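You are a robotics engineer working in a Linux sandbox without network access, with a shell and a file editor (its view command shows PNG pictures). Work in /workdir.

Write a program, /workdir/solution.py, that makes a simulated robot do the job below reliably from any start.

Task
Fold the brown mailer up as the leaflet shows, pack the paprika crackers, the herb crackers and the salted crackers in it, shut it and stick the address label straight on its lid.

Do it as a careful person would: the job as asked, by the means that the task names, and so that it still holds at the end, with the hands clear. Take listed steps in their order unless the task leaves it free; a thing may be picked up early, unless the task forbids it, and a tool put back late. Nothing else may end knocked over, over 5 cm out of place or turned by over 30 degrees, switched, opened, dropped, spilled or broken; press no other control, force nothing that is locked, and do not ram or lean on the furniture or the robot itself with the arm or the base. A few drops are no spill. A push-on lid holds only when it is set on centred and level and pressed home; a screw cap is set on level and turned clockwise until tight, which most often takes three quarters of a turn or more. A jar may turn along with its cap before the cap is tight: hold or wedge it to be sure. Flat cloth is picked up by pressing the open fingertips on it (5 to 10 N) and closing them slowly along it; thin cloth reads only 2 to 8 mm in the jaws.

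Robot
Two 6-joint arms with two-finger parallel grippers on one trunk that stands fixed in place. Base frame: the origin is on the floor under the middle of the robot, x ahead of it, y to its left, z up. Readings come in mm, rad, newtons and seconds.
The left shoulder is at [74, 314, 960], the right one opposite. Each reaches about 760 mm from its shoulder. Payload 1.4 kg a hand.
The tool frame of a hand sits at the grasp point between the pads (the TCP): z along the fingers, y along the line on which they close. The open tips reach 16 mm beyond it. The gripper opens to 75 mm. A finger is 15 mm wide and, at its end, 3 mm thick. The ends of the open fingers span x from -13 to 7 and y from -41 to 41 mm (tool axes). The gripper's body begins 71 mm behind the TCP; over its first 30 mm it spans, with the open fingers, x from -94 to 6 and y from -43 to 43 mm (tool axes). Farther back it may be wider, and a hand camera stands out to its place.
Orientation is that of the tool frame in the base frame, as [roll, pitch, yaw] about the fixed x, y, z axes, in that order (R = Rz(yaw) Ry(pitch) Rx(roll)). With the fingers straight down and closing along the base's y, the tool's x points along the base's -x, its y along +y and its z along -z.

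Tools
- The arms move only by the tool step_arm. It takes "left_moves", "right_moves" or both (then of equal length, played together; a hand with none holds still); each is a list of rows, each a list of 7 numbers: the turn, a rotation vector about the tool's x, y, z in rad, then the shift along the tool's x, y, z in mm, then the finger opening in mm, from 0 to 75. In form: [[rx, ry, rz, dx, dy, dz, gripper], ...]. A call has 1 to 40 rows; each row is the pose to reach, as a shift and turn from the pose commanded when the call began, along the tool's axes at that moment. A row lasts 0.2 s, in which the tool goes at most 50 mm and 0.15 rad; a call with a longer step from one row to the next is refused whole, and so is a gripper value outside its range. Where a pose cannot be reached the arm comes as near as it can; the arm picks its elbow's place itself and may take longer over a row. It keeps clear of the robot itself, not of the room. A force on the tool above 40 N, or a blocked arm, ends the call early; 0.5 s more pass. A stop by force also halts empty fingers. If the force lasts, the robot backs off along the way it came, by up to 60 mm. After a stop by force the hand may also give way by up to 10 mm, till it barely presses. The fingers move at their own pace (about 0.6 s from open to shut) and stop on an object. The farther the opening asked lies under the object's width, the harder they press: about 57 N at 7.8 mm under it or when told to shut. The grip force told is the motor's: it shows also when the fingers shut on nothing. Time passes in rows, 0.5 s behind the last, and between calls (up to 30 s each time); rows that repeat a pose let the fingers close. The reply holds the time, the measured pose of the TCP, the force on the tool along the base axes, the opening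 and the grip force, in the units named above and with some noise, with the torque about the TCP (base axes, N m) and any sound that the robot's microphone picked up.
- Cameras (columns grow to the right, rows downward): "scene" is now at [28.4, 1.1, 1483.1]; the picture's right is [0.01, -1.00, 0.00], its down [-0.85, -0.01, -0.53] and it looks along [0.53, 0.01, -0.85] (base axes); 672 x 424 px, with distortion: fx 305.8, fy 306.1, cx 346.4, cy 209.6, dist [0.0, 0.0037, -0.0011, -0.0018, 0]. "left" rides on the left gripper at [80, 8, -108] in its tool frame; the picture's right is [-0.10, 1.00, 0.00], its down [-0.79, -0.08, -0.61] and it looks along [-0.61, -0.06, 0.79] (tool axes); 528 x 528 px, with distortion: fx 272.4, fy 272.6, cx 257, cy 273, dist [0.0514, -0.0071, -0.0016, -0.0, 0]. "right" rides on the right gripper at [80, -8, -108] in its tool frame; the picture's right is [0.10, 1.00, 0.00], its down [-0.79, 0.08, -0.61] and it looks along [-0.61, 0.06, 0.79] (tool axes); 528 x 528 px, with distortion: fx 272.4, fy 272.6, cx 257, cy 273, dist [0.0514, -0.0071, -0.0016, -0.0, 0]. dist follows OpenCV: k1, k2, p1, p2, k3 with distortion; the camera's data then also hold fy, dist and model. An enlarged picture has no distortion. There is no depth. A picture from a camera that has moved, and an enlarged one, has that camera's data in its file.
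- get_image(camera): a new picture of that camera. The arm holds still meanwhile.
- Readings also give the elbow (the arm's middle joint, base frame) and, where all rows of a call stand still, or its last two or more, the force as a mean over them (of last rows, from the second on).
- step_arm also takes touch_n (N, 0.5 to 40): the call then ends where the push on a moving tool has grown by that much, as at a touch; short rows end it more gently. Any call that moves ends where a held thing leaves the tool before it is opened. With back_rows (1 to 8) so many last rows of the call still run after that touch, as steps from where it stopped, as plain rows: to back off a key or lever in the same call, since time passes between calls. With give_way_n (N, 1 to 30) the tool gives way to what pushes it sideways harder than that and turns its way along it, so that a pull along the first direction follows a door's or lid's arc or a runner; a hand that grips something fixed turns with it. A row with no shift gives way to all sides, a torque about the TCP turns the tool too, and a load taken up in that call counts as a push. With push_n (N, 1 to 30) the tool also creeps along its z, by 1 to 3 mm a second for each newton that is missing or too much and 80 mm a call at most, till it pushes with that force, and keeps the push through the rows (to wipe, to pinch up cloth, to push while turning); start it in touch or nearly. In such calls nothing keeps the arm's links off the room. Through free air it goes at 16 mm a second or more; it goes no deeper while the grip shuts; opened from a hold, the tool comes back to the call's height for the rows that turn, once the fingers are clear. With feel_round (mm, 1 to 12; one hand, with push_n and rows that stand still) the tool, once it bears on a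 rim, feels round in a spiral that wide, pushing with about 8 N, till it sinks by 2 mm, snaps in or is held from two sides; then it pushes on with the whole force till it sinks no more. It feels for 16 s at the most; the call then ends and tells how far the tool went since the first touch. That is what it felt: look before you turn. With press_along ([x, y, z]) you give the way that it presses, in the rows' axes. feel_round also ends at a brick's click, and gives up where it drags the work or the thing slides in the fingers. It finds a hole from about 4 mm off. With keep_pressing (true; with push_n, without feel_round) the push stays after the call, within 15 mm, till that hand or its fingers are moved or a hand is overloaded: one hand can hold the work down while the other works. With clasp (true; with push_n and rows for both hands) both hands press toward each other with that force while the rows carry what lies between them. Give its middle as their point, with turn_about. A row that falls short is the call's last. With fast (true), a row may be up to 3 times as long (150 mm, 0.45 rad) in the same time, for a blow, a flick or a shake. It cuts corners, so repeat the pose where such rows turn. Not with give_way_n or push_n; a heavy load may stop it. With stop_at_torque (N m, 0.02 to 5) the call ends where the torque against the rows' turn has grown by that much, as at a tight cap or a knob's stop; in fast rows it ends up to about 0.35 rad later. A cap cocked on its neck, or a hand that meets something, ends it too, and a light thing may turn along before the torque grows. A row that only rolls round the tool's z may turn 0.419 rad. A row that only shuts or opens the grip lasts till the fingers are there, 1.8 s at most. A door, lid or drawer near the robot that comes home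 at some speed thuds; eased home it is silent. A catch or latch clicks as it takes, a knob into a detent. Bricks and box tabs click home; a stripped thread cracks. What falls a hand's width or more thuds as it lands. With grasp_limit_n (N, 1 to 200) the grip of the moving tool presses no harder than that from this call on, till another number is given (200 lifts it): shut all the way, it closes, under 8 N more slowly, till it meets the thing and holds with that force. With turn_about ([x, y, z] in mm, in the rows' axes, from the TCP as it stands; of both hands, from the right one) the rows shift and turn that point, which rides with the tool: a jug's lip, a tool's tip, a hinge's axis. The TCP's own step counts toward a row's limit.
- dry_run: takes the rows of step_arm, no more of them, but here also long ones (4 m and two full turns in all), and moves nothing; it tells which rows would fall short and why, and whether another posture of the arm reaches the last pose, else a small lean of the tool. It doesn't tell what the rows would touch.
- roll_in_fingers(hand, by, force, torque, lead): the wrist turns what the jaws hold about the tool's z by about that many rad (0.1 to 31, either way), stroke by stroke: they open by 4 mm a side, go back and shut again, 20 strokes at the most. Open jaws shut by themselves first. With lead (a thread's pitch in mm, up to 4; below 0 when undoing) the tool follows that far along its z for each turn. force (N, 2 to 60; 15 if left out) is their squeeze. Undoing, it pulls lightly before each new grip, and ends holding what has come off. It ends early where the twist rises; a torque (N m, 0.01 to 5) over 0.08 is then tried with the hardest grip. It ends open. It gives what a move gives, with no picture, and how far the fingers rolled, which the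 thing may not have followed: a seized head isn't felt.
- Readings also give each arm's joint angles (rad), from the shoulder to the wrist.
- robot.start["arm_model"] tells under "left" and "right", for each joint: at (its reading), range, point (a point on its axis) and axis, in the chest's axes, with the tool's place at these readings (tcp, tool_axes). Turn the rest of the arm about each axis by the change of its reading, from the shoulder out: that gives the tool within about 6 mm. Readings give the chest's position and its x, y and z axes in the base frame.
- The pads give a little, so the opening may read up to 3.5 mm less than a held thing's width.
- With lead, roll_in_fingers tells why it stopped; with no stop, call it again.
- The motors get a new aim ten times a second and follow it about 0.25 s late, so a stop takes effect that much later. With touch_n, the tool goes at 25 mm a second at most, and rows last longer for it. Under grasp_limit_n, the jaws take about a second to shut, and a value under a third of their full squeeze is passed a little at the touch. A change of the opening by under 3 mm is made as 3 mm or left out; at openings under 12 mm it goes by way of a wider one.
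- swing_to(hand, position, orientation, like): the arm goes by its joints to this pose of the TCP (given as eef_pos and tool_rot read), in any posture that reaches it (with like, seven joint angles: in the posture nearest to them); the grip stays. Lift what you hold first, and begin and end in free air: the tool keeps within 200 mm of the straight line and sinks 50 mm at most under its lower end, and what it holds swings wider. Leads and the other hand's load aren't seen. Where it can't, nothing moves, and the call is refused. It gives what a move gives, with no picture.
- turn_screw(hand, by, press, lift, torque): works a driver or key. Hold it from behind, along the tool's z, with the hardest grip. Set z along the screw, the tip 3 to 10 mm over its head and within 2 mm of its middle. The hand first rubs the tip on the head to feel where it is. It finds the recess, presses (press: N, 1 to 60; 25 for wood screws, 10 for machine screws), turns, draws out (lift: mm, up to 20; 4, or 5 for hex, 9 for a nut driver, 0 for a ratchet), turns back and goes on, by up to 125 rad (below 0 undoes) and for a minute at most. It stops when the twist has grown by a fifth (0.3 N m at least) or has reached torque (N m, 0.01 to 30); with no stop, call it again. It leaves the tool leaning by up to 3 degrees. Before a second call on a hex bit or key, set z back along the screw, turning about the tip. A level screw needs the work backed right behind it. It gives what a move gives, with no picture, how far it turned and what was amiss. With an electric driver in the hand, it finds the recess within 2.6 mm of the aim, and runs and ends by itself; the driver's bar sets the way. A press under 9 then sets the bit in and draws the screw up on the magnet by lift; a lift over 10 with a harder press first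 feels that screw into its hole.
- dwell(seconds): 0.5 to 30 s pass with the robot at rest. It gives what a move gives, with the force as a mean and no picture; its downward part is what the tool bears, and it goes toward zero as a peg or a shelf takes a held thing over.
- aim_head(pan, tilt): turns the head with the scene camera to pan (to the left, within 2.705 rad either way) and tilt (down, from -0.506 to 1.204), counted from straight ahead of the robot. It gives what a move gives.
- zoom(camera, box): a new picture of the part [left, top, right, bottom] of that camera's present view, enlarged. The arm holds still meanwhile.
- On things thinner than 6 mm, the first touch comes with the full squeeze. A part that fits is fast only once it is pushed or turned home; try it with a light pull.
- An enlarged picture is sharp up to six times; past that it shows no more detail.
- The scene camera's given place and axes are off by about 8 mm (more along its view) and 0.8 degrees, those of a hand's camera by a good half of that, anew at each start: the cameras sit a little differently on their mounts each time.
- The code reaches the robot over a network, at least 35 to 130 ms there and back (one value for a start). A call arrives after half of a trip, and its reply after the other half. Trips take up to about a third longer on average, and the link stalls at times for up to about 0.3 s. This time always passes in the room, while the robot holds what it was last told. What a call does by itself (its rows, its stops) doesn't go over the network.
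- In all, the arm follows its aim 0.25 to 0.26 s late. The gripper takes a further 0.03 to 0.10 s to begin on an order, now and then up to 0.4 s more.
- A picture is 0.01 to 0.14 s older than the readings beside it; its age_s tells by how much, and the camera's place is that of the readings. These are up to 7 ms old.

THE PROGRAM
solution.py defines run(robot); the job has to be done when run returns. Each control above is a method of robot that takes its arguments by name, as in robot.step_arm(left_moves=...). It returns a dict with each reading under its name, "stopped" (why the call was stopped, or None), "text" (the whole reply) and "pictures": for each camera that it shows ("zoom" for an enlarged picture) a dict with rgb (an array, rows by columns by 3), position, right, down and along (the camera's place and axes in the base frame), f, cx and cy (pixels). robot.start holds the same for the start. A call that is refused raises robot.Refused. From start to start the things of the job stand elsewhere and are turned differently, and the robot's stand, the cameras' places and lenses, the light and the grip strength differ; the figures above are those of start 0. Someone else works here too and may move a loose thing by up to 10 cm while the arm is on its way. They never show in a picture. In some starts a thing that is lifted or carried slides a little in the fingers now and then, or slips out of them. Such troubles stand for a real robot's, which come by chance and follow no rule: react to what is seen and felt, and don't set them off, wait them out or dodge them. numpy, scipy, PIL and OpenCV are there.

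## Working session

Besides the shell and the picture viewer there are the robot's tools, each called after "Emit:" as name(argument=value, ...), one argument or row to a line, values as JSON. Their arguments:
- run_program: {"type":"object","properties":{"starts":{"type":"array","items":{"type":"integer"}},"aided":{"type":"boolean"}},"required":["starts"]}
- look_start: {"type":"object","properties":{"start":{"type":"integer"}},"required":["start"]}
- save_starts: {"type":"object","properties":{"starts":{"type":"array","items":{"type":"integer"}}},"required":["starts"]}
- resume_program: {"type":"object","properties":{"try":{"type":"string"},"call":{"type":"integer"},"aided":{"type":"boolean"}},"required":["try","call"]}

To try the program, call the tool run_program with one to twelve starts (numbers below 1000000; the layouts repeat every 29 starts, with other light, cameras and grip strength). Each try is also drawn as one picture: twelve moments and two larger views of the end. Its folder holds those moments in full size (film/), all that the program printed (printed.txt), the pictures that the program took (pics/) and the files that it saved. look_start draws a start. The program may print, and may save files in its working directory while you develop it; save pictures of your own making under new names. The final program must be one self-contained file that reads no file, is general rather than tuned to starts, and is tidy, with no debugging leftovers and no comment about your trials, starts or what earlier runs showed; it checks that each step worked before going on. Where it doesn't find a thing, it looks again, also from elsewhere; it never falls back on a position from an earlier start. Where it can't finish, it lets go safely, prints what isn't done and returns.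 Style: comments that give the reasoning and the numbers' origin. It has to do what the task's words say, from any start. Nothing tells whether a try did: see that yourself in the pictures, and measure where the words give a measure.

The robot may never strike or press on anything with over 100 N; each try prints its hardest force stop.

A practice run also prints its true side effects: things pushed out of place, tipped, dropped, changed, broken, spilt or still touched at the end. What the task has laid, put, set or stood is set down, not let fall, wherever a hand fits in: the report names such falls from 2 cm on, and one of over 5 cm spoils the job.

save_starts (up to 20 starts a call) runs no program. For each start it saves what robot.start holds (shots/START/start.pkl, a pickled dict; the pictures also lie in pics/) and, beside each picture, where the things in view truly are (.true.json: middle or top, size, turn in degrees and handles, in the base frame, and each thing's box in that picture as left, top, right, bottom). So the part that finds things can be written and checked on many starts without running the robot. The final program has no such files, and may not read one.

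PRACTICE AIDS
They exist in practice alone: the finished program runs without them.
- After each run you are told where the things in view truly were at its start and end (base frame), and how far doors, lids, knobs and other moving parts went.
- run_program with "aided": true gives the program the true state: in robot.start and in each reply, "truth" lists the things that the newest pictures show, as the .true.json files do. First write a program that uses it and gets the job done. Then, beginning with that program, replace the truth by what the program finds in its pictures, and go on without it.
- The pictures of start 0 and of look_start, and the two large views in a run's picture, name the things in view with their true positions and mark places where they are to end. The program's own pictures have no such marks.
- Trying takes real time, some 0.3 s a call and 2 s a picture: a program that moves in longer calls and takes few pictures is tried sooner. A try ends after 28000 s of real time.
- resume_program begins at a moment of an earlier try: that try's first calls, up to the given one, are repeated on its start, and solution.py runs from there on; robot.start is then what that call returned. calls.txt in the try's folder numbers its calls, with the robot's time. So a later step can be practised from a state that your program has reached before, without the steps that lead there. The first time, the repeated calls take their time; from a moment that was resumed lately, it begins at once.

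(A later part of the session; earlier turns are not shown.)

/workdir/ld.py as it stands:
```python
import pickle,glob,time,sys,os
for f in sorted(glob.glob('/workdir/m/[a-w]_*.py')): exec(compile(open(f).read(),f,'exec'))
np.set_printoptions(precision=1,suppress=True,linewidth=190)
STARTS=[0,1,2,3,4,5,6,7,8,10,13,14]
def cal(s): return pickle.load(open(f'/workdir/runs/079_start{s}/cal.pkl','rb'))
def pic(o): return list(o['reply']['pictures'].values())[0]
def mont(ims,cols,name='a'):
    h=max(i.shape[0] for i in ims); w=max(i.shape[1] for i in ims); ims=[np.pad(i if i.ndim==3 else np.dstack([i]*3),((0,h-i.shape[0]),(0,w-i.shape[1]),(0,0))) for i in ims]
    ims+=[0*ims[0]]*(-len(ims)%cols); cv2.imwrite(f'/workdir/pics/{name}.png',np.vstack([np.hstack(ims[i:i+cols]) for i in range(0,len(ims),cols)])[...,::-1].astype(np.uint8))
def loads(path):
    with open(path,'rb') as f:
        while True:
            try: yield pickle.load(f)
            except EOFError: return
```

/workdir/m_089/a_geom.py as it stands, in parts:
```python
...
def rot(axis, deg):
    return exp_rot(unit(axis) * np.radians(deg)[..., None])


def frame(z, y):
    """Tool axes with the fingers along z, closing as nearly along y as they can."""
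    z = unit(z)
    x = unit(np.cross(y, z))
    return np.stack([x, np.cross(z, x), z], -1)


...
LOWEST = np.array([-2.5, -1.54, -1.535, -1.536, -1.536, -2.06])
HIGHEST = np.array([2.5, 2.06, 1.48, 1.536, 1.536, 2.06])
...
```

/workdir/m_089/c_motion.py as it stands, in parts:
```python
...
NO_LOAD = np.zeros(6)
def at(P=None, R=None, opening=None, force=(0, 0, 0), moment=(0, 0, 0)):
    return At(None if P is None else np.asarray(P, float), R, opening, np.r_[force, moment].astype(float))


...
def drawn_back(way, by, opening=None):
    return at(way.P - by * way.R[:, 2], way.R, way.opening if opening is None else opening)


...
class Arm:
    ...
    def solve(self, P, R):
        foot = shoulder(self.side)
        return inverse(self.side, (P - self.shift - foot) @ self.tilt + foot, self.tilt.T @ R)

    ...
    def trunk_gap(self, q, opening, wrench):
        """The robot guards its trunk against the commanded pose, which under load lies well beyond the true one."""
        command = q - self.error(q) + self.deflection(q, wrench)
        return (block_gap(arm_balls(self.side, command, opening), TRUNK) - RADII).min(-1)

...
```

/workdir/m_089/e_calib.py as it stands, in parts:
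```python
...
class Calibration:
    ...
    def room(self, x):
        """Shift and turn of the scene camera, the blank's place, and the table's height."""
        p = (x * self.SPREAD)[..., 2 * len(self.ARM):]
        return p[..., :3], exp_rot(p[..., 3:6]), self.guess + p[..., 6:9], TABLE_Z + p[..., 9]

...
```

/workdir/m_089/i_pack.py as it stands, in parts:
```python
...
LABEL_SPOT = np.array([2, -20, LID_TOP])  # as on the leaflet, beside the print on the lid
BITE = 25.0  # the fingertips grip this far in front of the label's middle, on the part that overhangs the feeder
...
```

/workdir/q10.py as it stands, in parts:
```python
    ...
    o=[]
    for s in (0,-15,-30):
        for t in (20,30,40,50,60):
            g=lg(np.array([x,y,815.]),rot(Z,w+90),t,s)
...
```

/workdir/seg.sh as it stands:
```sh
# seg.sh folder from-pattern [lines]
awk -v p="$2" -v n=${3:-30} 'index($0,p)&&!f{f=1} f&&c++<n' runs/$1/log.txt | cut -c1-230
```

```bash
cd /workdir; sed -e 's/for s in (0,-15,-30):/for s in (0,-15,-30,-45):/; s/for t in (20,30,40,50,60):/for t in (30,40,50,60):/' q10.py > q11.py; python3 q11.py; bash seg.sh 089_start18 "===== stick the label" 40 | cut -c1-200;  bash seg.sh 089_start15 "===== stick the label" 14 | cut -c1-260
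```

```text
 0 492 -350 -90  0.16/20  0.31/20  0.47/50  0.47/50 |  0.26/20  0.39/20  0.57/20  0.60/51 |  0.46/20  0.58/20  0.73/51  0.73/51 |  0.41/40  0.48/40  0.56/40  0.63/40 |
 1 424 -404 -94 -0.07/20  0.10/20  0.30/20  0.36/50 | -0.01/20  0.13/20  0.31/20  0.51/20 |  0.18/20  0.29/20  0.44/20  0.61/20 |  0.41/40  0.48/40  0.56/40  0.63/40 |
 2 420 -218 -96  0.19/20  0.32/20  0.48/20  0.66/21 |  0.51/20  0.62/21  0.73/21  0.84/33 |  0.41/40  0.56/40  0.69/42  0.58/33 |  0.35/41  0.39/33  0.32/33  0.23/33 |
 3 426 -414 -91 -0.03/20  0.12/20  0.25/50  0.25/50 | -0.03/20  0.11/20  0.29/20  0.43/52 |  0.12/20  0.23/20  0.38/20  0.55/20 |  0.37/20  0.46/20  0.57/22  0.64/40 |
 4 426 -313 -87 -0.10/20  0.06/20  0.27/20  0.49/20 |  0.03/20  0.17/20  0.35/20  0.55/20 |  0.28/20  0.40/20  0.54/20  0.68/21 |  0.34/40  0.44/40  0.54/40  0.63/42 |
 5 442 -450 -90  0.10/20  0.13/50  0.12/50  0.13/50 |  0.05/20  0.18/20  0.30/52  0.30/52 |  0.15/20  0.25/20  0.39/20  0.42/52 |  0.31/31  0.43/20  0.53/51  0.53/51 |
 6 455 -264 -96  0.16/20  0.31/20  0.49/20  0.69/20 |  0.41/20  0.54/20  0.70/20  0.87/21 |  0.44/40  0.57/40  0.70/40  0.73/33 |  0.33/42  0.44/41  0.54/41  0.41/33 |
 7 401 -464 -95 -0.02/20  0.13/20  0.13/50  0.14/50 | -0.07/20  0.06/20  0.24/20  0.33/52 |  0.05/20  0.15/20  0.29/20  0.47/20 |  0.26/31  0.35/20  0.46/20  0.58/22 |
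 8 392 -450 -90 -0.04/20  0.02/50  0.02/50  0.05/50 | -0.14/20 -0.00/20  0.18/20  0.26/52 | -0.05/20  0.05/20  0.20/20  0.37/20 |  0.10/31  0.23/20  0.34/20  0.47/22 |
 9 443 -384 -73 -0.06/50 -0.10/50 -0.10/50 -0.07/50 | -0.02/20  0.10/20  0.14/50  0.13/52 | -0.04/30  0.09/20  0.23/20  0.26/51 |  0.04/31  0.22/20  0.32/20  0.35/51 |
10 378 -371 -82 -0.21/20 -0.04/20  0.11/50  0.14/50 | -0.81/30 -0.12/20  0.08/20  0.27/21 | -0.13/31 -0.01/20  0.14/20  0.31/21 |  0.14/22  0.21/22  0.31/22  0.43/22 |
11 411 -412 -89 -0.08/20  0.08/20  0.18/50  0.19/50 | -0.10/20  0.04/20  0.22/20  0.38/52 |  0.04/20  0.14/20  0.29/20  0.47/20 |  0.28/20  0.36/20  0.47/22  0.59/22 |
12 386 -326 -77 -0.24/20 -0.05/20  0.14/20  0.22/50 | -0.41/30 -0.09/20  0.10/20  0.29/21 | -0.06/20  0.05/20  0.20/20  0.35/21 |  0.19/22  0.27/22  0.38/22  0.49/21 |
13 481 -458 -88  0.17/50  0.12/50  0.11/50  0.11/50 |  0.20/20  0.29/52  0.27/52  0.26/52 |  0.28/20  0.38/20  0.37/52  0.36/52 |  0.38/31  0.45/52  0.45/52  0.44/52 |
14 422 -237 -91  0.06/20  0.20/20  0.38/20  0.58/20 |  0.32/20  0.45/20  0.60/20  0.75/21 |  0.42/40  0.56/40  0.69/40  0.74/33 |  0.33/41  0.44/41  0.55/41  0.43/33 |
15 392 -350 -90 -0.24/20 -0.04/20  0.16/20  0.37/21 | -0.12/20  0.03/20  0.22/20  0.40/21 |  0.13/20  0.25/20  0.38/21  0.52/21 |  0.34/40  0.44/40  0.54/40  0.63/42 |
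16 380 -355 -87 -0.28/20 -0.08/20  0.13/20  0.32/21 | -0.21/20 -0.05/20  0.14/20  0.33/21 |  0.02/20  0.14/20  0.28/21  0.42/21 |  0.28/22  0.37/22  0.47/22  0.58/22 |
17 408 -315 -92 -0.14/20  0.03/20  0.23/20  0.44/21 |  0.05/20  0.19/20  0.36/20  0.53/21 |  0.34/22  0.44/22  0.56/21  0.69/21 |  0.33/40  0.44/40  0.54/42  0.63/41 |
18 425 -366 -86 -0.09/20  0.07/20  0.27/20  0.31/50 | -0.06/20  0.08/20  0.26/20  0.47/20 |  0.12/20  0.23/20  0.38/20  0.55/20 |  0.38/22  0.46/22  0.57/40  0.63/40 |
19 412 -481 -75 -0.51/50 -0.50/50 -0.46/50 -0.40/50 | -0.11/50 -0.17/50 -0.19/50 -0.18/50 | -0.12/30  0.04/20  0.00/52 -0.03/52 | -0.36/30  0.07/20  0.09/52  0.04/52 |
20 376 -406 -99 -0.25/20 -0.05/20  0.16/20  0.35/21 | -0.14/20  0.01/20  0.20/20  0.38/21 |  0.11/20  0.22/20  0.36/21  0.49/21 |  0.34/40  0.44/40  0.54/40  0.63/40 |
21 469 -372 -86  0.08/20  0.23/20  0.31/50  0.31/50 |  0.11/20  0.24/20  0.42/20  0.46/51 |  0.27/20  0.37/20  0.53/20  0.58/51 |  0.48/40  0.54/40  0.59/40  0.64/40 |
22 492 -400 -90  0.19/20  0.34/50  0.33/50  0.33/50 |  0.23/20  0.36/20  0.46/52  0.46/52 |  0.38/20  0.49/20  0.57/51  0.58/51 |  0.51/40  0.55/40  0.60/40  0.65/40 |
23 405 -407 -100 -0.13/20  0.04/20  0.25/20  0.46/20 | -0.01/20  0.13/20  0.31/20  0.51/20 |  0.22/20  0.34/20  0.48/20  0.63/21 |  0.35/40  0.45/40  0.54/40  0.63/40 |
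24 445 -369 -86 -0.01/20  0.15/20  0.30/50  0.31/50 |  0.02/20  0.15/20  0.33/20  0.47/51 |  0.18/20  0.29/20  0.44/20  0.61/51 |  0.44/20  0.51/40  0.58/40  0.64/40 |
25 434 -369 -89 -0.06/20  0.10/20  0.30/20  0.37/50 |  0.00/20  0.14/20  0.32/20  0.53/20 |  0.19/20  0.31/20  0.46/20  0.63/20 |  0.40/40  0.48/40  0.56/40  0.63/40 |
26 404 -306 -102 -0.01/20  0.13/20  0.31/20  0.50/21 |  0.27/20  0.39/20  0.52/21  0.66/21 |  0.42/40  0.56/40  0.69/40  0.73/33 |  0.33/41  0.45/41  0.55/33  0.44/33 |
27 370 -480 -72 -0.93/50 -0.81/50 -0.70/50 -0.60/50 | -0.38/50 -0.40/50 -0.39/50 -0.35/50 | -0.36/30 -0.10/20 -0.12/50 -0.16/52 | -0.92/30 -0.34/30 -0.06/20 -0.06/52 |

(420, -30, 5) [np.float64(0.75), np.float64(0.71), np.float64(0.56)] [np.float64(0.56), np.float64(0.55), np.float64(0.52)] [np.float64(0.41), np.float64(0.41), np.float64(0.41)] [np.float64(-0.03), np.float64(0.11), np.float64(0.09)]
(400, 20, 6) [np.float64(0.72), np.float64(0.71), np.float64(0.66)] [np.float64(0.52), np.float64(0.51), np.float64(0.49)] [np.float64(0.42), np.float64(0.42), np.float64(0.43)] [np.float64(-0.49), np.float64(-0.5), np.float64(-0.21)]
(440, -15, 5) [np.float64(0.81), np.float64(0.8), np.float64(0.65)] [np.float64(0.57), np.float64(0.56), np.float64(0.53)] [np.float64(0.42), np.float64(0.41), np.float64(0.41)] [np.float64(-0.16), np.float64(-0.02), np.float64(0.03)]
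(365, -39, -5) [np.float64(0.57), np.float64(0.57), np.float64(0.52)] [np.float64(0.47), np.float64(0.47), np.float64(0.48)] [np.float64(0.21), np.float64(0.38), np.float64(0.22)] [np.float64(-0.42), np.float64(-0.3), np.float64(-0.26)]
(437, 39, 12) [np.float64(0.86), np.float64(0.85), np.float64(0.74)] [np.float64(0.6), np.float64(0.6), np.float64(0.57)] [np.float64(0.43), np.float64(0.42), np.float64(0.42)] [np.float64(-0.47), np.float64(-0.41), np.float64(0.05)]
===== stick the label on call 327 t 662 wall 1897 [392.1  15.9   6.1]
328 LOOK _run_code/put_label_on 0.7s sh0.97  moved [ 0.5 -0.   0. ] err [-0.3  0.  -0. ] rw 100>100(90)
329 LABEL None
332 667s peel_label/move x13 R(-71,-385,109) e(0,1,1) F(1,1,-1) w43.9 off(0,0,0) tilt 0  
333 AHEAD True [ 2.5 -0.9 -0. ] 0.50
334 670s put_label_on/peel_label x8 R(-42,-386,75) e(10,-3,10) F(-3,1,5) w0.3 addre(-1,-387,84|89,0)  
335 672s put_label_on/peel_label x7 R(-47,-386,105) e(1,1,2) F(1,0,-1) w0.3 addre(-18,-384,95|89,28)  
336 674s put_label_on/peel_label x4 R(-47,-386,165) e(0,0,1) F(0,1,-2) w0.3 addre(-28,-384,142|89,53)  
337 676s approach/move x11 R(-18,-20,136) e(0,2,-1) F(0,-1,1) w0.3 addre(4,-17,117|-89,37)  
338 STAYS approach/stays_put True [ 0.3 -0.2  0.1] 0.82
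339 678s put_label_on/stick_label x4 R(-15,-20,109) e(0,-1,-2) F(0,0,1) w0.3 addre(6,-20,89|-89,36)  
340 INJAWS [1.6 0.9 1.3]
341 679s put_label_on/stick_label x2 R(-15,-20,97) e(0,-1,-3) F(-1,0,1) w0.3 addre(8,-21,79|-89,30)  
342 682s put_label_on/stick_label x9 R(-22,-20,67) e(0,-1,-1) F(1,0,1) w0.3 addre(6,-21,64|-89,5)  
343 685s stick_label/move x13 L(23,14,111) e(0,1,-4) F(0,0,2) w0.0   
344 686s put_label_on/stick_label x3 L(23,-6,71) e(-3,1,-4) F(0,0,0) w0.0 addre(6,-22,64|-89,2)  
345 688s put_label_on/stick_label x8 L(23,-6,61) e(1,-2,2) F(-1,0,10) w0.0   
346 691s put_label_on/stick_label x12 R(-58,-20,73) e(-1,0,-1) F(2,1,-2) w8.6 addre(4,-22,59|-89,2)  
347 693s put_label_on/stick_label x4 R(-65,-40,116) e(0,0,0) F(0,1,-1) w8.6 L(23,-6,73) e(-2,0,-3) F(-1,-1,-1) w0.0   
348 697s stick_label/move x16 R(-29,-403,337) e(2,0,2) F(1,1,0) w8.6   
349 702s approach/move x14 L(34,-20,86) e(-2,1,-1) F(-1,1,0) w0.0   
350 STAYS approach/stays_put True [-0.2 -0.2  0. ] 0.78
351 705s put_label_on/dab x11 L(34,-20,73) e(-3,1,-4) F(0,0,-2) w0.0   
352 708s put_label_on/dab x11 L(18,-20,73) e(-3,2,-3) F(0,-1,0) w0.0   
353 711s put_label_on/dab x11 L(2,-20,73) e(0,1,-2) F(2,-1,-1) w0.0   
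354 713s put_label_on/dab x11 L(-14,-20,73) e(-1,1,-1) F(0,-1,0) w0.0   
355 716s put_label_on/dab x11 L(-30,-20,73) e(-1,0,-1) F(0,-1,0) w0.0   
356 719s park/move x11 L(30,372,339) e(-1,0,3) F(1,-1,0) w0.0   
357 LOOK _run_code/put_label_on 0.8s sh0.96  moved [-0.3 -0.2 -0. ] err [ 0.4 -0.1 -0. ] rw 100>100(90)
358 LABEL [  4.5 -22.1   0.6]
===== stick the label on call 340 t 690 wall 1977 [420.5 -30.6   5. ]
341 LOOK _run_code/put_label_on 0.8s sh0.96  moved [ 0.3 -0.1 -0. ] err [ 0.6  0.  -0.3] 
342 LABEL None
345 697s peel_label/move x12 R(-108,-313,109) e(1,1,2) F(1,-1,0) w43.7 off(-1,0,0) tilt 0  
346 AHEAD True [0.7 0.7 0.8] 0.71
347 700s put_label_on/peel_label x8 R(-74,-318,84) e(0,0,0) F(-1,0,2) w0.4 addre(-48,-316,85|85,0)  STOP stopped in row 6 (right hand): the force on the tool passed its limit at 45 N (the reading
TROUBLE stick the label on the arm was stopped: stopped in row 6 (right hand): the force on the tool passed its limit at 45 N (the readings are from after the stop); the commanded pose is now the measured one
349 700s recover/move x1 L(4,418,343) e(1,0,-4) F(-1,0,0) w0.0   
351 702s recover/back_off x1 R(-74,-318,84) e(0,0,0) F(-2,1,4) w0.4   
352 703s recover/back_off x3 R(-74,-318,84) e(0,0,0) F(-2,1,5) w0.4   
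353 705s recover/back_off x4 R(-121,-312,136) e(-3,2,-5) F(1,1,0) w0.4 addre(-109,-309,109|86,52)  
354 708s recover/move x12 R(-46,-353,338) e(3,-1,-11) F(-1,0,-1) w0.4 addre(-30,-358,305|-13,81)  
356 LOOK _run_code/recover 0.7s sh0.96  moved [0.6 0.  0. ] err [ 1.2  0.  -0.3] F 88>88(89) li 88>88(86) rfe 90>90(89) lt 88>88(92) lfe 89>89(89) lo 89>89(89) ro 89>89(89) rt 89>89(92) lbe 89>89(89) ri 89>89(86) B 92>92(91) rbe 9
===== stick the label on call 356 t 709 wall 2020 [421.3 -30.6   5. ]
```

```bash
cd /workdir; cat m/x_dev.py; sed -n 318,338p m/c_motion.py; for k in 15 16 17 19 20 21 25 26; do grep -m1 "===== stick" runs/089_start$k/log.txt; done
```

```text
import pickle, sys, time, traceback, os
LOG=open('log.txt','w')
np.set_printoptions(precision=1,suppress=True,linewidth=200)
def log(*a): print(*a,file=LOG,flush=True)
NAMES={'front wall':'front','back wall':'back','lid':'lid','tuck flap':'tuck'}
for _h in SIDE: NAMES.update({f'{_h} {a}':f'{_h} {b}' for a,b in (('outer wall','outer'),('wall top','top'),('inner wall','inner'),('front ear','front ear'),('back ear','back ear'),('lid wing','wing'))})
def short(k): return ''.join(w[0] for w in k.split()) if ' ' in k else k[0].upper()
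class Spy:
    def __init__(s,r): s.r=r; s.start=r.start; s.Refused=r.Refused; s.n=0; s.T={}; s.fresh={}; s.age={}; s.note(r.start)
    def note(s,rep):
        s.fresh={t['name']:t for t in rep.get('truth',[])}; s.T.update(s.fresh); s.age.update(dict.fromkeys(s.fresh,s.n))
    def __getattr__(s,name):
        f=getattr(s.r,name)
        def call(**k):
            s.n+=1; rep=f(**k); s.note(rep); return rep
        return call
def where():
    f=[x.name for x in traceback.extract_stack() if x.name not in('bring_and','<lambda>','work','go','play','send','run','work_through','look','dev_work','<module>','call','where','main','look_afresh')]
    return '/'.join(f[-2:])
class DevJob(Job):
    gauge=None; shown=None; looks=0
    def true_state(s,T=None):
        T=s.robot.T if T is None else T; m=T.get('brown mailer'); pl=None
        if m and s.gauge is not None:
            t0,c0=s.gauge; p=np.array([*m['centre'][:2],m['yaw']+90.]); pl=np.r_[c0[:2]+rot(Z,c0[2]-t0[2])[:2,:2]@(p-t0)[:2],(p[2]+c0[2]-t0[2]+90)%180-90]
        return pl,{'base':float(m['tilt']) if m and m['tilt']>12 else 0.}|{NAMES[k[13:]]:float(t['now']) for k,t in T.items() if k[13:] in NAMES and 'now' in t}
    def changes(s):
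        if s.gauge is None: return ''
        pl,a=s.true_state(); o=[]; s.shown=s.shown or {}
        for k,v in a.items():
            if abs(v-s.shown.get(k,0))>2.5: s.shown[k]=v; o.append('%s=%d'%(short(k),v))
        d=np.r_[((pl-s.place)[:2])@s.axes[:2,:2],pl[2]-s.place[2],s.robot.T['brown mailer']['tilt']]
        if np.abs(d-s.shown.get('d',0)).max()>1.9: s.shown['d']=d; o.append('off(%d,%d,%d) tilt %d'%tuple(np.round(d)))
        for k,t in s.robot.T.items():
            if 'mailer' not in k and 'centre' in t:
                v=np.r_[t['centre'],t.get('yaw',0),t.get('tilt',0)]
                k=k+' '
                if k in s.shown and np.abs(v-s.shown[k]).max()>2.5:
                    m=s.robot.T['brown mailer']; l=rot(Z,m['yaw']+90).T@(v[:3]-[*m['centre'][:2],740]); o.append('%s(%d,%d,%d|%d,%d)'%(k.split()[0][:5],*l,(v[3]-m['yaw']+180)%180-90,v[4])); s.shown[k]=v
                s.shown.setdefault(k,v)
        return ' '.join(o)
    def send(s,rows,options):
        hs=list(rows); n=len(rows[hs[0]]); h0=len(s.heard)
        try: return super().send(rows,options)
        finally:
            o=[]
            for h in hs:
                w=s.waypoint(h,s.true_joints(h),0); a=s.aim(h); F=s.axes.T@s.reply[h+'_ft_force']
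                o.append('%s(%d,%d,%d) e(%d,%d,%d) F(%d,%d,%d) w%.1f'%(h[0].upper(),*np.round(a.P),*np.round(w.P-a.P),*np.round(F),s.width(h)))
            if s.gauge is not None: log('%d %.0fs %s x%d'%(s.robot.n,s.reply['time'],where(),n),*o,s.changes(),s.heard[h0:],'STOP '+s.reply['stopped'][:90] if s.reply['stopped'] else '',*[k for k in s.reply if 'out of reach' in k])
    def carry(s,hand,place,way=None): log('carry',hand,s.place,'->',np.array(place)); super().carry(hand,place,way)
    def survey(s):
        key='/workdir/cache/%d_%d_%d.pkl'%tuple(np.round(s.robot.start['left_eef_pos'])+np.round(s.robot.start['right_eef_pos']))
        key=key.replace('.pkl','_%d.pkl'%int(s.robot.start['pictures']['scene']['f']*10))
        if CFG.get('cache') and os.path.exists(key):
            for hand in sorted(SIDE, key=lambda hand: -SIDE[hand] * s.reply[hand + '_eef_pos'][1]): s.swing(hand,park_joints(SIDE[hand]))
            s.robot.aim_head(pan=0,tilt=HEAD_TILT); rows={h:a.row for h,a in s.arms.items()}; rep=s.reply
            s.restore(pickle.load(open(key,'rb'))); s.reply=rep; s.overview()
            for h,a in s.arms.items(): a.rest_at(rows[h].command,75)
            s.lead=choose_lead(s)
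        else:
            super().survey(); pickle.dump(s.state(),open('survey.pkl','wb')); open('key.txt','w').write(key)
        m=s.robot.T.get('brown mailer')
        if m: s.gauge=np.array([*m['centre'][:2],m['yaw']+90.]),s.place.copy(); log('gauge',*s.gauge,'table',s.table_z,s.edge_x,{k:b.centre for k,b in s.things.items()})
    def state(s):
        d={k:v for k,v in s.__dict__.items() if k not in('robot','arms','reply','things','scene')}
        d['arms']={h:{k:(tuple(v) if k=='row' else v) for k,v in a.__dict__.items()} for h,a in s.arms.items()}
        for a in d['arms'].values(): a['burden']=tuple(a['burden']) if a['burden'] else None
        d['things']={k:tuple(b) for k,b in s.things.items()}; d['reply']={k:v for k,v in s.reply.items() if k not in('pictures','truth')}
        d['scene']=dict(s.scene.__dict__,rgb=None) if s.scene else None
        return pickle.loads(pickle.dumps(d))
    def restore(s,d):
        d=pickle.loads(pickle.dumps(d))
        for h,a in d.pop('arms').items(): s.arms[h].__dict__.update(a,row=Row(*a['row']),burden=Burden(*a['burden']) if a['burden'] else None)
        s.things={k:Block(*b) for k,b in d.pop('things').items()}; sc=d.pop('scene'); s.scene=View.__new__(View); s.scene.__dict__.update(sc); s.__dict__.update(d); s.angles={'base':0,**s.angles}
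    def zoom_on(s,*a,**k):
        v=super().zoom_on(*a,**k); s.zooms=None; DevJob.last=v; return v
    def record(s,kind,before,view,**more):
        with open('data.pkl','ab') as f: pickle.dump(dict(kind=kind,n=s.robot.n,where=where(),state=before,view=dict(view.__dict__),true=s.true_state(),fresh=s.true_state(s.robot.fresh),T=dict(s.robot.T),age=dict(s.robot.age),**more),f)
    def hand_view(s,hand):
        v=DevJob.hv=super().hand_view(hand); s.record('hand',s.state(),v,hand=hand); return v
    def label_in_jaws(s,hand):
        p=super().label_in_jaws(hand); s.record('low',s.state(),DevJob.last); log(s.robot.n,'INJAWS',p); return p
    def label_ahead(s,hand,place):
        x=super().label_ahead(hand,place); v=DevJob.hv; seen,share=fit_rectangle(v,v.logs().mean(-1),place,LABEL,(s.table_z+FEEDER[2])*Z); log(s.robot.n,'AHEAD',x,seen-place,'%.2f'%share); return x
    def slits_show(s):
        x=super().slits_show(); log(s.robot.n,'SLITS',x); return x
    def sight_of(s,*a):
        x=super().sight_of(*a); s.sights=getattr(s,'sights',0)+1; f=x.share_seen
        def share(st): s.share=f(st); s.seen=st; return s.share
        x.share_seen=share; return x
    def stays_put(s):
        x=super().stays_put(); s.record('stays',s.state(),DevJob.last); log(s.robot.n,'STAYS',where(),x,s.seen[:3]-s.place,'%.2f'%s.share); return x
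    def find_box(s,name,packed=False):
        b=super().find_box(name,packed); t=[t for k,t in s.robot.T.items() if k.startswith(name)]; s.record('box',s.state(),DevJob.last,name=name)
        log(s.robot.n,'BOX',name,packed,None if b is None else np.r_[(b[:3]-s.origin)@s.axes,b[3]-s.place[2]],'err',None if b is None or not t else np.r_[b[:2]-t[0]['centre'][:2],(b[3]-t[0]['yaw']+90)%180-90]); return b
    def find_label_on_lid(s):
        p=super().find_label_on_lid(); s.record('label',s.state(),DevJob.last); log(s.robot.n,'LABEL',None if p is None else np.r_[((p-s.place)@s.axes)[:2],p[2]-s.place[2]]); return p
    def look(s,*doubtful):
        before=s.state()
        if CFG.get('truth'):
            s.zoom_on(s.card()@s.axes.T+s.origin,35); pl,a=s.true_state()[0],s.true_state({k:t for k,t in s.robot.T.items() if s.robot.age.get(k,0)>=s.robot.n-(2 if NAMES.get(k[13:]) in doubtful else 0)})[1]; s.record('look',before,DevJob.last,doubtful=doubtful)
            log(s.robot.n,'LOOK',where(),'place err',pl-s.place,' '.join('%s %d>%d'%(short(k),s.angles[k],v) for k,v in a.items() if abs(v-s.angles[k])>5),'unseen',*[short(k) for k in s.angles if k not in a])
            s.place=pl; s.angles.update(a)
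        else:
            c=time.process_time(); s.sights=0
            try: super().look(*doubtful)
            finally:
                s.record('look',before,DevJob.last,doubtful=doubtful,got=(s.place.copy(),dict(s.angles))); pl,a=s.true_state()
                if pl is not None: log(s.robot.n,'LOOK',where(),'%.1fs sh%.2f'%(time.process_time()-c,s.share),'WIDE'*(s.sights>1),'moved',s.place-before['place'],'err',s.place-pl,' '.join('%s %d>%d(%d)'%(short(k),before['angles'][k],s.angles[k],v) for k,v in a.items() if abs(v-s.angles[k])>4 or k in doubtful))
                else: log(s.robot.n,'LOOK',where(),'moved',s.place-before['place'],' '.join('%s %d>%d'%(short(k),before['angles'][k],v) for k,v in s.angles.items() if abs(v-before['angles'][k])>5 or k in doubtful))
    def steps(s):
        out=super().steps()
        def wrap(name,work,done):
            def dev_work(job):
                log('=====',name,'call',job.robot.n,'t %.0f'%job.reply['time'],'wall %.0f'%(time.time()-T0),job.place)
                with open('check.pkl','ab') as f: pickle.dump((job.robot.n,name,job.state(),dict(job.robot.T)),f)
                if name==CFG.get('until') or time.time()-T0>CFG.get('wall',1e9): raise Quit(name)
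                try: work(job)
                except Trouble as t:
                    log('TROUBLE',name,t); job.troubles=getattr(job,'troubles',0)+1
                    if job.eyes: job.record('trouble',job.state(),job.zoom_on(job.card()@job.axes.T+job.origin,90))
                    if job.troubles>CFG.get('troubles',99): raise Quit(f'{name}: {t}')
                    raise
            return name,dev_work,done
        return [wrap(*x) for x in out]
class Quit(Exception): pass
def loads(path):
    with open(path,'rb') as f:
        while True:
            try: yield pickle.load(f)
            except EOFError: return
def run(robot):
    global T0,JOB; T0=time.time(); spy=Spy(robot); JOB=job=DevJob(spy)
    for folder,call in CFG.get('resume',()):
        for n,name,d,T in loads(f'/workdir/runs/{folder}/check.pkl'):
            if n==call and abs(d['reply']['time']-robot.start.get('time',d['reply']['time']))<CFG.get('dt',3) and job.eyes is None: job.restore(d); spy.n=n; spy.T=dict(T,**spy.T); log('resumed',folder,n,name,robot.start.get('time'),d['reply']['time'])
    try: work_through(job,CFG.get('tries',4)); print('left:',[x[0] for x in job.steps()[job.progress:]][:1],'t %.0f wall %.0f'%(job.reply['time'],time.time()-T0))
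    except Quit as q: print('quit at',q,'t %.0f wall %.0f'%(job.reply['time'],time.time()-T0))
    except Exception: log(traceback.format_exc()); print(traceback.format_exc()[-400:])

_best=best_place
def best_place(job,work,places=None):
    c=time.process_time(); x=_best(job,work,places)
    if x[1]>60: log('  cost %.0f'%x[1],x[0],'%.1fs'%(time.process_time()-c))
    return x


def sabotage(name,tag,when=lambda job:True):
    f=globals()[name]
    def g(job,*a,**k):
        f(job,*a,**k)
        if isinstance(job,Job) and CFG.get('sab') and tag not in job.__dict__.setdefault('sabbed',[]) and when(job,*a):
            mine=CFG['sab'][int(abs(job.robot.start['left_eef_pos'][0])*10)%len(CFG['sab'])]
            if tag in mine: job.sabbed.append(tag); log('SABOTAGE',tag); raise Trouble('sabotage '+tag)
    globals()[name]=g
def _sab_grip(job,hand,low=1.3,high=4.5):
    tag='r%d'%(len(job.rolled)+1)
    if (low,high)==(5,24) and CFG.get('sab') and tag not in job.__dict__.setdefault('sabbed',[]) and tag in CFG['sab'][int(abs(job.robot.start['left_eef_pos'][0])*10)%len(CFG['sab'])]:
        job.sabbed.append(tag); log('SABOTAGE',tag); raise Trouble('sabotage '+tag)
    Job.expect_grip(job,hand,low,high)
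DevJob.expect_grip=_sab_grip
sabotage('twist_flap','w',lambda job,h,flap,*a:flap=='right wing')
sabotage('leave_lid','t',lambda job,h:True)
                (block_gap(balls, table) - RADII)[..., ~NEAR_TIP].min(-1),  # the fingertips may touch it
                arms_gap(balls, second.balls(second.row.q, second.row.opening)), hand_gap(*arm.pose(q), opening, card),
                (norm(balls[..., -9:, None, :] - card[::5]).min(-1) - RADII[-9:]).min(-1)]  # the forearm
        if arm.burden:
            gaps.append(norm(arm.pose(q)[0][..., None, :] - card).min(-1) - arm.burden.radius)
        return np.min(gaps, 0)

    def find_way(self, hand, goal, opening):
        """Postures that lead to the goal: straight if that is clear, else over a few nearby ones."""
        side, start, card = SIDE[hand], self.arms[hand].row.q, self.card()
        along = np.linspace(0, 1, 14)[:, None]
        direct = self.clearance(hand, start + along * (goal - start), opening, card)
        if direct[1:-1].min() >= min(25, direct[0], direct[-1]) and direct[3:-3].min() > 15:
            return [goal]
        nodes = [start, goal, park_joints(side)]
        for q in (start, goal):
            P, R, _, _ = forward(side, q)
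            near = [50 * Z, -60 * R[:, 2], 120 * Z - 30 * R[:, 2], 60 * Z + 70 * side * Y, 90 * Z - 70 * X,
                    200 * Z - 60 * X]
            joints, room = inverse(side, P + np.array(near), R)
            nodes += list(joints[room > 0.07])
===== stick the label on call 340 t 690 wall 1977 [420.5 -30.6   5. ]
===== stick the label on call 335 t 710 wall 1993 [432.4 -12.    5.5]
===== stick the label on call 337 t 681 wall 1940 [434.7  -9.7   7.6]
===== stick the label on call 343 t 699 wall 1923 [432.5 -36.2   8.7]
===== stick the label on call 342 t 685 wall 1939 [430.7  -6.9   6.1]
===== stick the label on call 383 t 763 wall 2118 [416.2  10.1   6.5]
===== stick the label on call 335 t 681 wall 1939 [409.3   7.9   6.3]
===== stick the label on call 345 t 710 wall 2101 [423.6 -18.5   6. ]
```

```bash
cd /workdir; cat > q12.py <<'E'
exec(open('ld.py').read())
a=Arm(-1); print(LOWEST,HIGHEST)
def lg(m,ax,t,s,f): return at(m-BITE*ax[:,0],ax@rot(Y,t)@rot(Z,s)@frame(X,-f*Z),0)
for k,(x,y,w) in enumerate([(412,-481,-75),(370,-480,-72),(443,-384,-73),(392,-450,-90),(378,-371,-82),(480,-480,-72),(376,-480,-102)]):
  for f in (1,-1):
    o=[]
    for s in (0,-15,-30,-38):
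        for t in (30,40,50,60):
            g=lg(np.array([x,y,815.]),rot(Z,w+90),t,s,f)
            P=np.array([drawn_back(g,45).P,g.P,g.P+[-5,0,30],g.P+[-5,0,90]]); q,room=a.solve(P,g.R); i=room.argmin(); m=np.minimum(q[i]-LOWEST,HIGHEST-q[i])
            o.append('%5.2f/%d%d'%(room.min(),m.argmin(),i))
        o.append('|')
    print('%2d'%f,x,y,w,*o)
for pl in ((420,-30,5),(400,20,6),(440,-15,5),(365,-39,-5),(437,39,12),(432,-36,9)):
  for f in (1,-1):
    o=[]
    for s in (0,-15,-30,-38):
        g=lg(LABEL_SPOT,np.eye(3),30,s,f); A=rot(Z,pl[2]); P=np.array([g.P+[5,0,75],g.P,g.P+[-42,-20,55]])@A.T+[*pl[:2],740]; q,room=a.solve(P,A@g.R); m=np.minimum(q-LOWEST,HIGHEST-q)
        o.append(' '.join('%.2f/%d'%(r,k.argmin()) for r,k in zip(room,m))+' T%d |'%a.trunk_gap(q,0,NO_LOAD).min())
    print(pl,f,*o)
E
python3 q12.py
```

```text
[-2.5 -1.5 -1.5 -1.5 -1.5 -2.1] [2.5 2.1 1.5 1.5 1.5 2.1]
 1 412 -481 -75 -0.51/50 -0.50/50 -0.46/50 -0.40/50 | -0.11/50 -0.17/50 -0.19/50 -0.18/50 | -0.12/30  0.04/20  0.00/52 -0.03/52 | -0.31/30  0.03/20  0.06/52  0.01/52 |
-1 412 -481 -75  0.53/40  0.71/40  0.89/40  0.80/33 |  0.42/20  0.50/20  0.61/20  0.74/20 |  0.14/20  0.22/20  0.34/20  0.48/20 |  0.05/20  0.11/20  0.23/20  0.37/20 |
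 1 370 -480 -72 -0.93/50 -0.81/50 -0.70/50 -0.60/50 | -0.38/50 -0.40/50 -0.39/50 -0.35/50 | -0.36/30 -0.10/20 -0.12/50 -0.16/52 | -0.82/30 -0.14/20 -0.05/20 -0.09/52 |
-1 370 -480 -72  0.49/40  0.67/40  0.86/33  0.74/33 |  0.44/20  0.49/20  0.57/20  0.67/20 |  0.11/20  0.17/20  0.27/20  0.38/20 | -0.02/20  0.03/20  0.13/20  0.25/20 |
 1 443 -384 -73 -0.06/50 -0.10/50 -0.10/50 -0.07/50 | -0.02/20  0.10/20  0.14/50  0.13/52 | -0.04/30  0.09/20  0.23/20  0.26/51 | -0.01/30  0.15/20  0.26/20  0.31/51 |
-1 443 -384 -73  0.47/20  0.58/20  0.71/20  0.87/21 |  0.18/20  0.30/20  0.45/20  0.63/20 |  0.00/20  0.11/20  0.27/20  0.46/20 | -0.04/20  0.06/20  0.22/20  0.40/20 |
 1 392 -450 -90 -0.04/20  0.02/50  0.02/50  0.05/50 | -0.14/20 -0.00/20  0.18/20  0.26/52 | -0.05/20  0.05/20  0.20/20  0.37/20 |  0.02/31  0.13/20  0.26/20  0.41/20 |
-1 392 -450 -90  0.29/20  0.40/20  0.54/20  0.70/21 |  0.02/20  0.15/20  0.32/20  0.50/20 | -0.13/20 -0.00/20  0.18/20  0.37/20 | -0.20/30 -0.02/20  0.15/20  0.34/20 |
 1 378 -371 -82 -0.21/20 -0.04/20  0.11/50  0.14/50 | -0.81/30 -0.12/20  0.08/20  0.27/21 | -0.13/31 -0.01/20  0.14/20  0.31/21 |  0.01/20  0.11/20  0.24/20  0.36/21 |
-1 378 -371 -82  0.12/20  0.23/20  0.38/21  0.52/21 | -0.16/20 -0.01/20  0.17/20  0.36/21 | -1.30/30 -0.13/20  0.07/20  0.27/21 | -0.86/30 -0.12/20  0.07/20  0.25/21 |
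 1 480 -480 -72 -0.32/50 -0.36/50 -0.36/50 -0.34/50 | -0.02/50 -0.10/50 -0.14/50 -0.15/50 |  0.15/50  0.07/52  0.01/52 -0.03/52 |  0.06/30  0.11/52  0.05/52  0.00/52 |
-1 480 -480 -72  0.58/40  0.75/40  0.92/40  0.75/33 |  0.61/20  0.70/20  0.83/20  0.98/20 |  0.36/20  0.44/20  0.57/20  0.72/20 |  0.27/20  0.34/20  0.46/20  0.61/20 |
 1 376 -480 -102 -0.10/20  0.06/20  0.21/50  0.22/50 | -0.11/20  0.03/20  0.21/20  0.41/52 |  0.04/20  0.15/20  0.30/20  0.47/20 |  0.16/20  0.26/20  0.39/20  0.53/21 |
-1 376 -480 -102  0.16/20  0.29/20  0.45/20  0.63/21 | -0.06/20  0.09/20  0.27/20  0.48/20 | -0.14/20  0.01/20  0.20/20  0.41/20 | -0.11/20  0.03/20  0.21/20  0.41/21 |
(420, -30, 5) 1 0.75/2 0.71/2 0.56/2 T39 | 0.56/4 0.55/4 0.52/4 T44 | 0.41/4 0.41/4 0.41/4 T57 | 0.38/3 0.39/4 0.40/4 T59 |
(420, -30, 5) -1 0.09/5 0.08/5 0.04/5 T45 | -0.16/5 -0.18/5 -0.28/5 T39 | -0.64/5 -0.67/5 -0.84/5 T39 | -0.99/5 -1.02/5 -0.99/5 T43 |
(400, 20, 6) 1 0.72/4 0.71/4 0.66/4 T24 | 0.52/4 0.51/4 0.49/4 T26 | 0.42/4 0.42/4 0.43/4 T39 | 0.04/3 0.19/3 0.14/3 T45 |
(400, 20, 6) -1 -0.02/5 -0.03/5 -0.10/5 T30 | -0.33/5 -0.35/5 -0.49/5 T26 | -0.87/5 -0.89/5 -1.06/5 T24 | -0.97/5 -0.95/5 -0.80/5 T25 |
(440, -15, 5) 1 0.81/4 0.80/4 0.65/2 T56 | 0.57/4 0.56/4 0.53/4 T62 | 0.42/4 0.41/4 0.41/4 T69 | 0.34/3 0.38/4 0.39/4 T75 |
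(440, -15, 5) -1 0.10/5 0.09/5 0.06/5 T61 | -0.14/5 -0.15/5 -0.24/5 T56 | -0.59/5 -0.61/5 -0.76/5 T57 | -0.94/5 -0.96/5 -1.06/5 T61 |
(365, -39, -5) 1 0.57/4 0.57/4 0.52/4 T9 | 0.47/4 0.47/4 0.48/4 T10 | 0.21/3 0.38/3 0.22/3 T17 | -0.12/3 0.02/3 -0.05/3 T25 |
(365, -39, -5) -1 -0.32/5 -0.35/5 -0.56/5 T4 | -0.82/5 -0.85/5 -1.05/5 T6 | -0.80/5 -0.78/5 -0.60/5 T7 | -0.59/5 -0.57/5 -0.45/5 T-4 |
(437, 39, 12) 1 0.86/4 0.85/4 0.74/2 T54 | 0.60/4 0.60/4 0.57/4 T54 | 0.43/4 0.42/4 0.42/4 T62 | 0.37/4 0.37/4 0.38/4 T64 |
(437, 39, 12) -1 0.14/5 0.14/5 0.12/5 T66 | -0.05/5 -0.07/5 -0.12/5 T58 | -0.44/5 -0.46/5 -0.57/5 T53 | -0.77/5 -0.80/5 -0.92/5 T54 |
(432, -36, 9) 1 0.69/2 0.66/2 0.48/2 T49 | 0.62/4 0.61/4 0.58/4 T51 | 0.43/4 0.43/4 0.42/4 T61 | 0.37/4 0.37/4 0.38/4 T63 |
(432, -36, 9) -1 0.20/5 0.19/5 0.18/5 T55 | 0.01/5 -0.00/5 -0.06/5 T51 | -0.37/5 -0.39/5 -0.51/5 T49 | -0.70/5 -0.72/5 -0.87/5 T51 |
```

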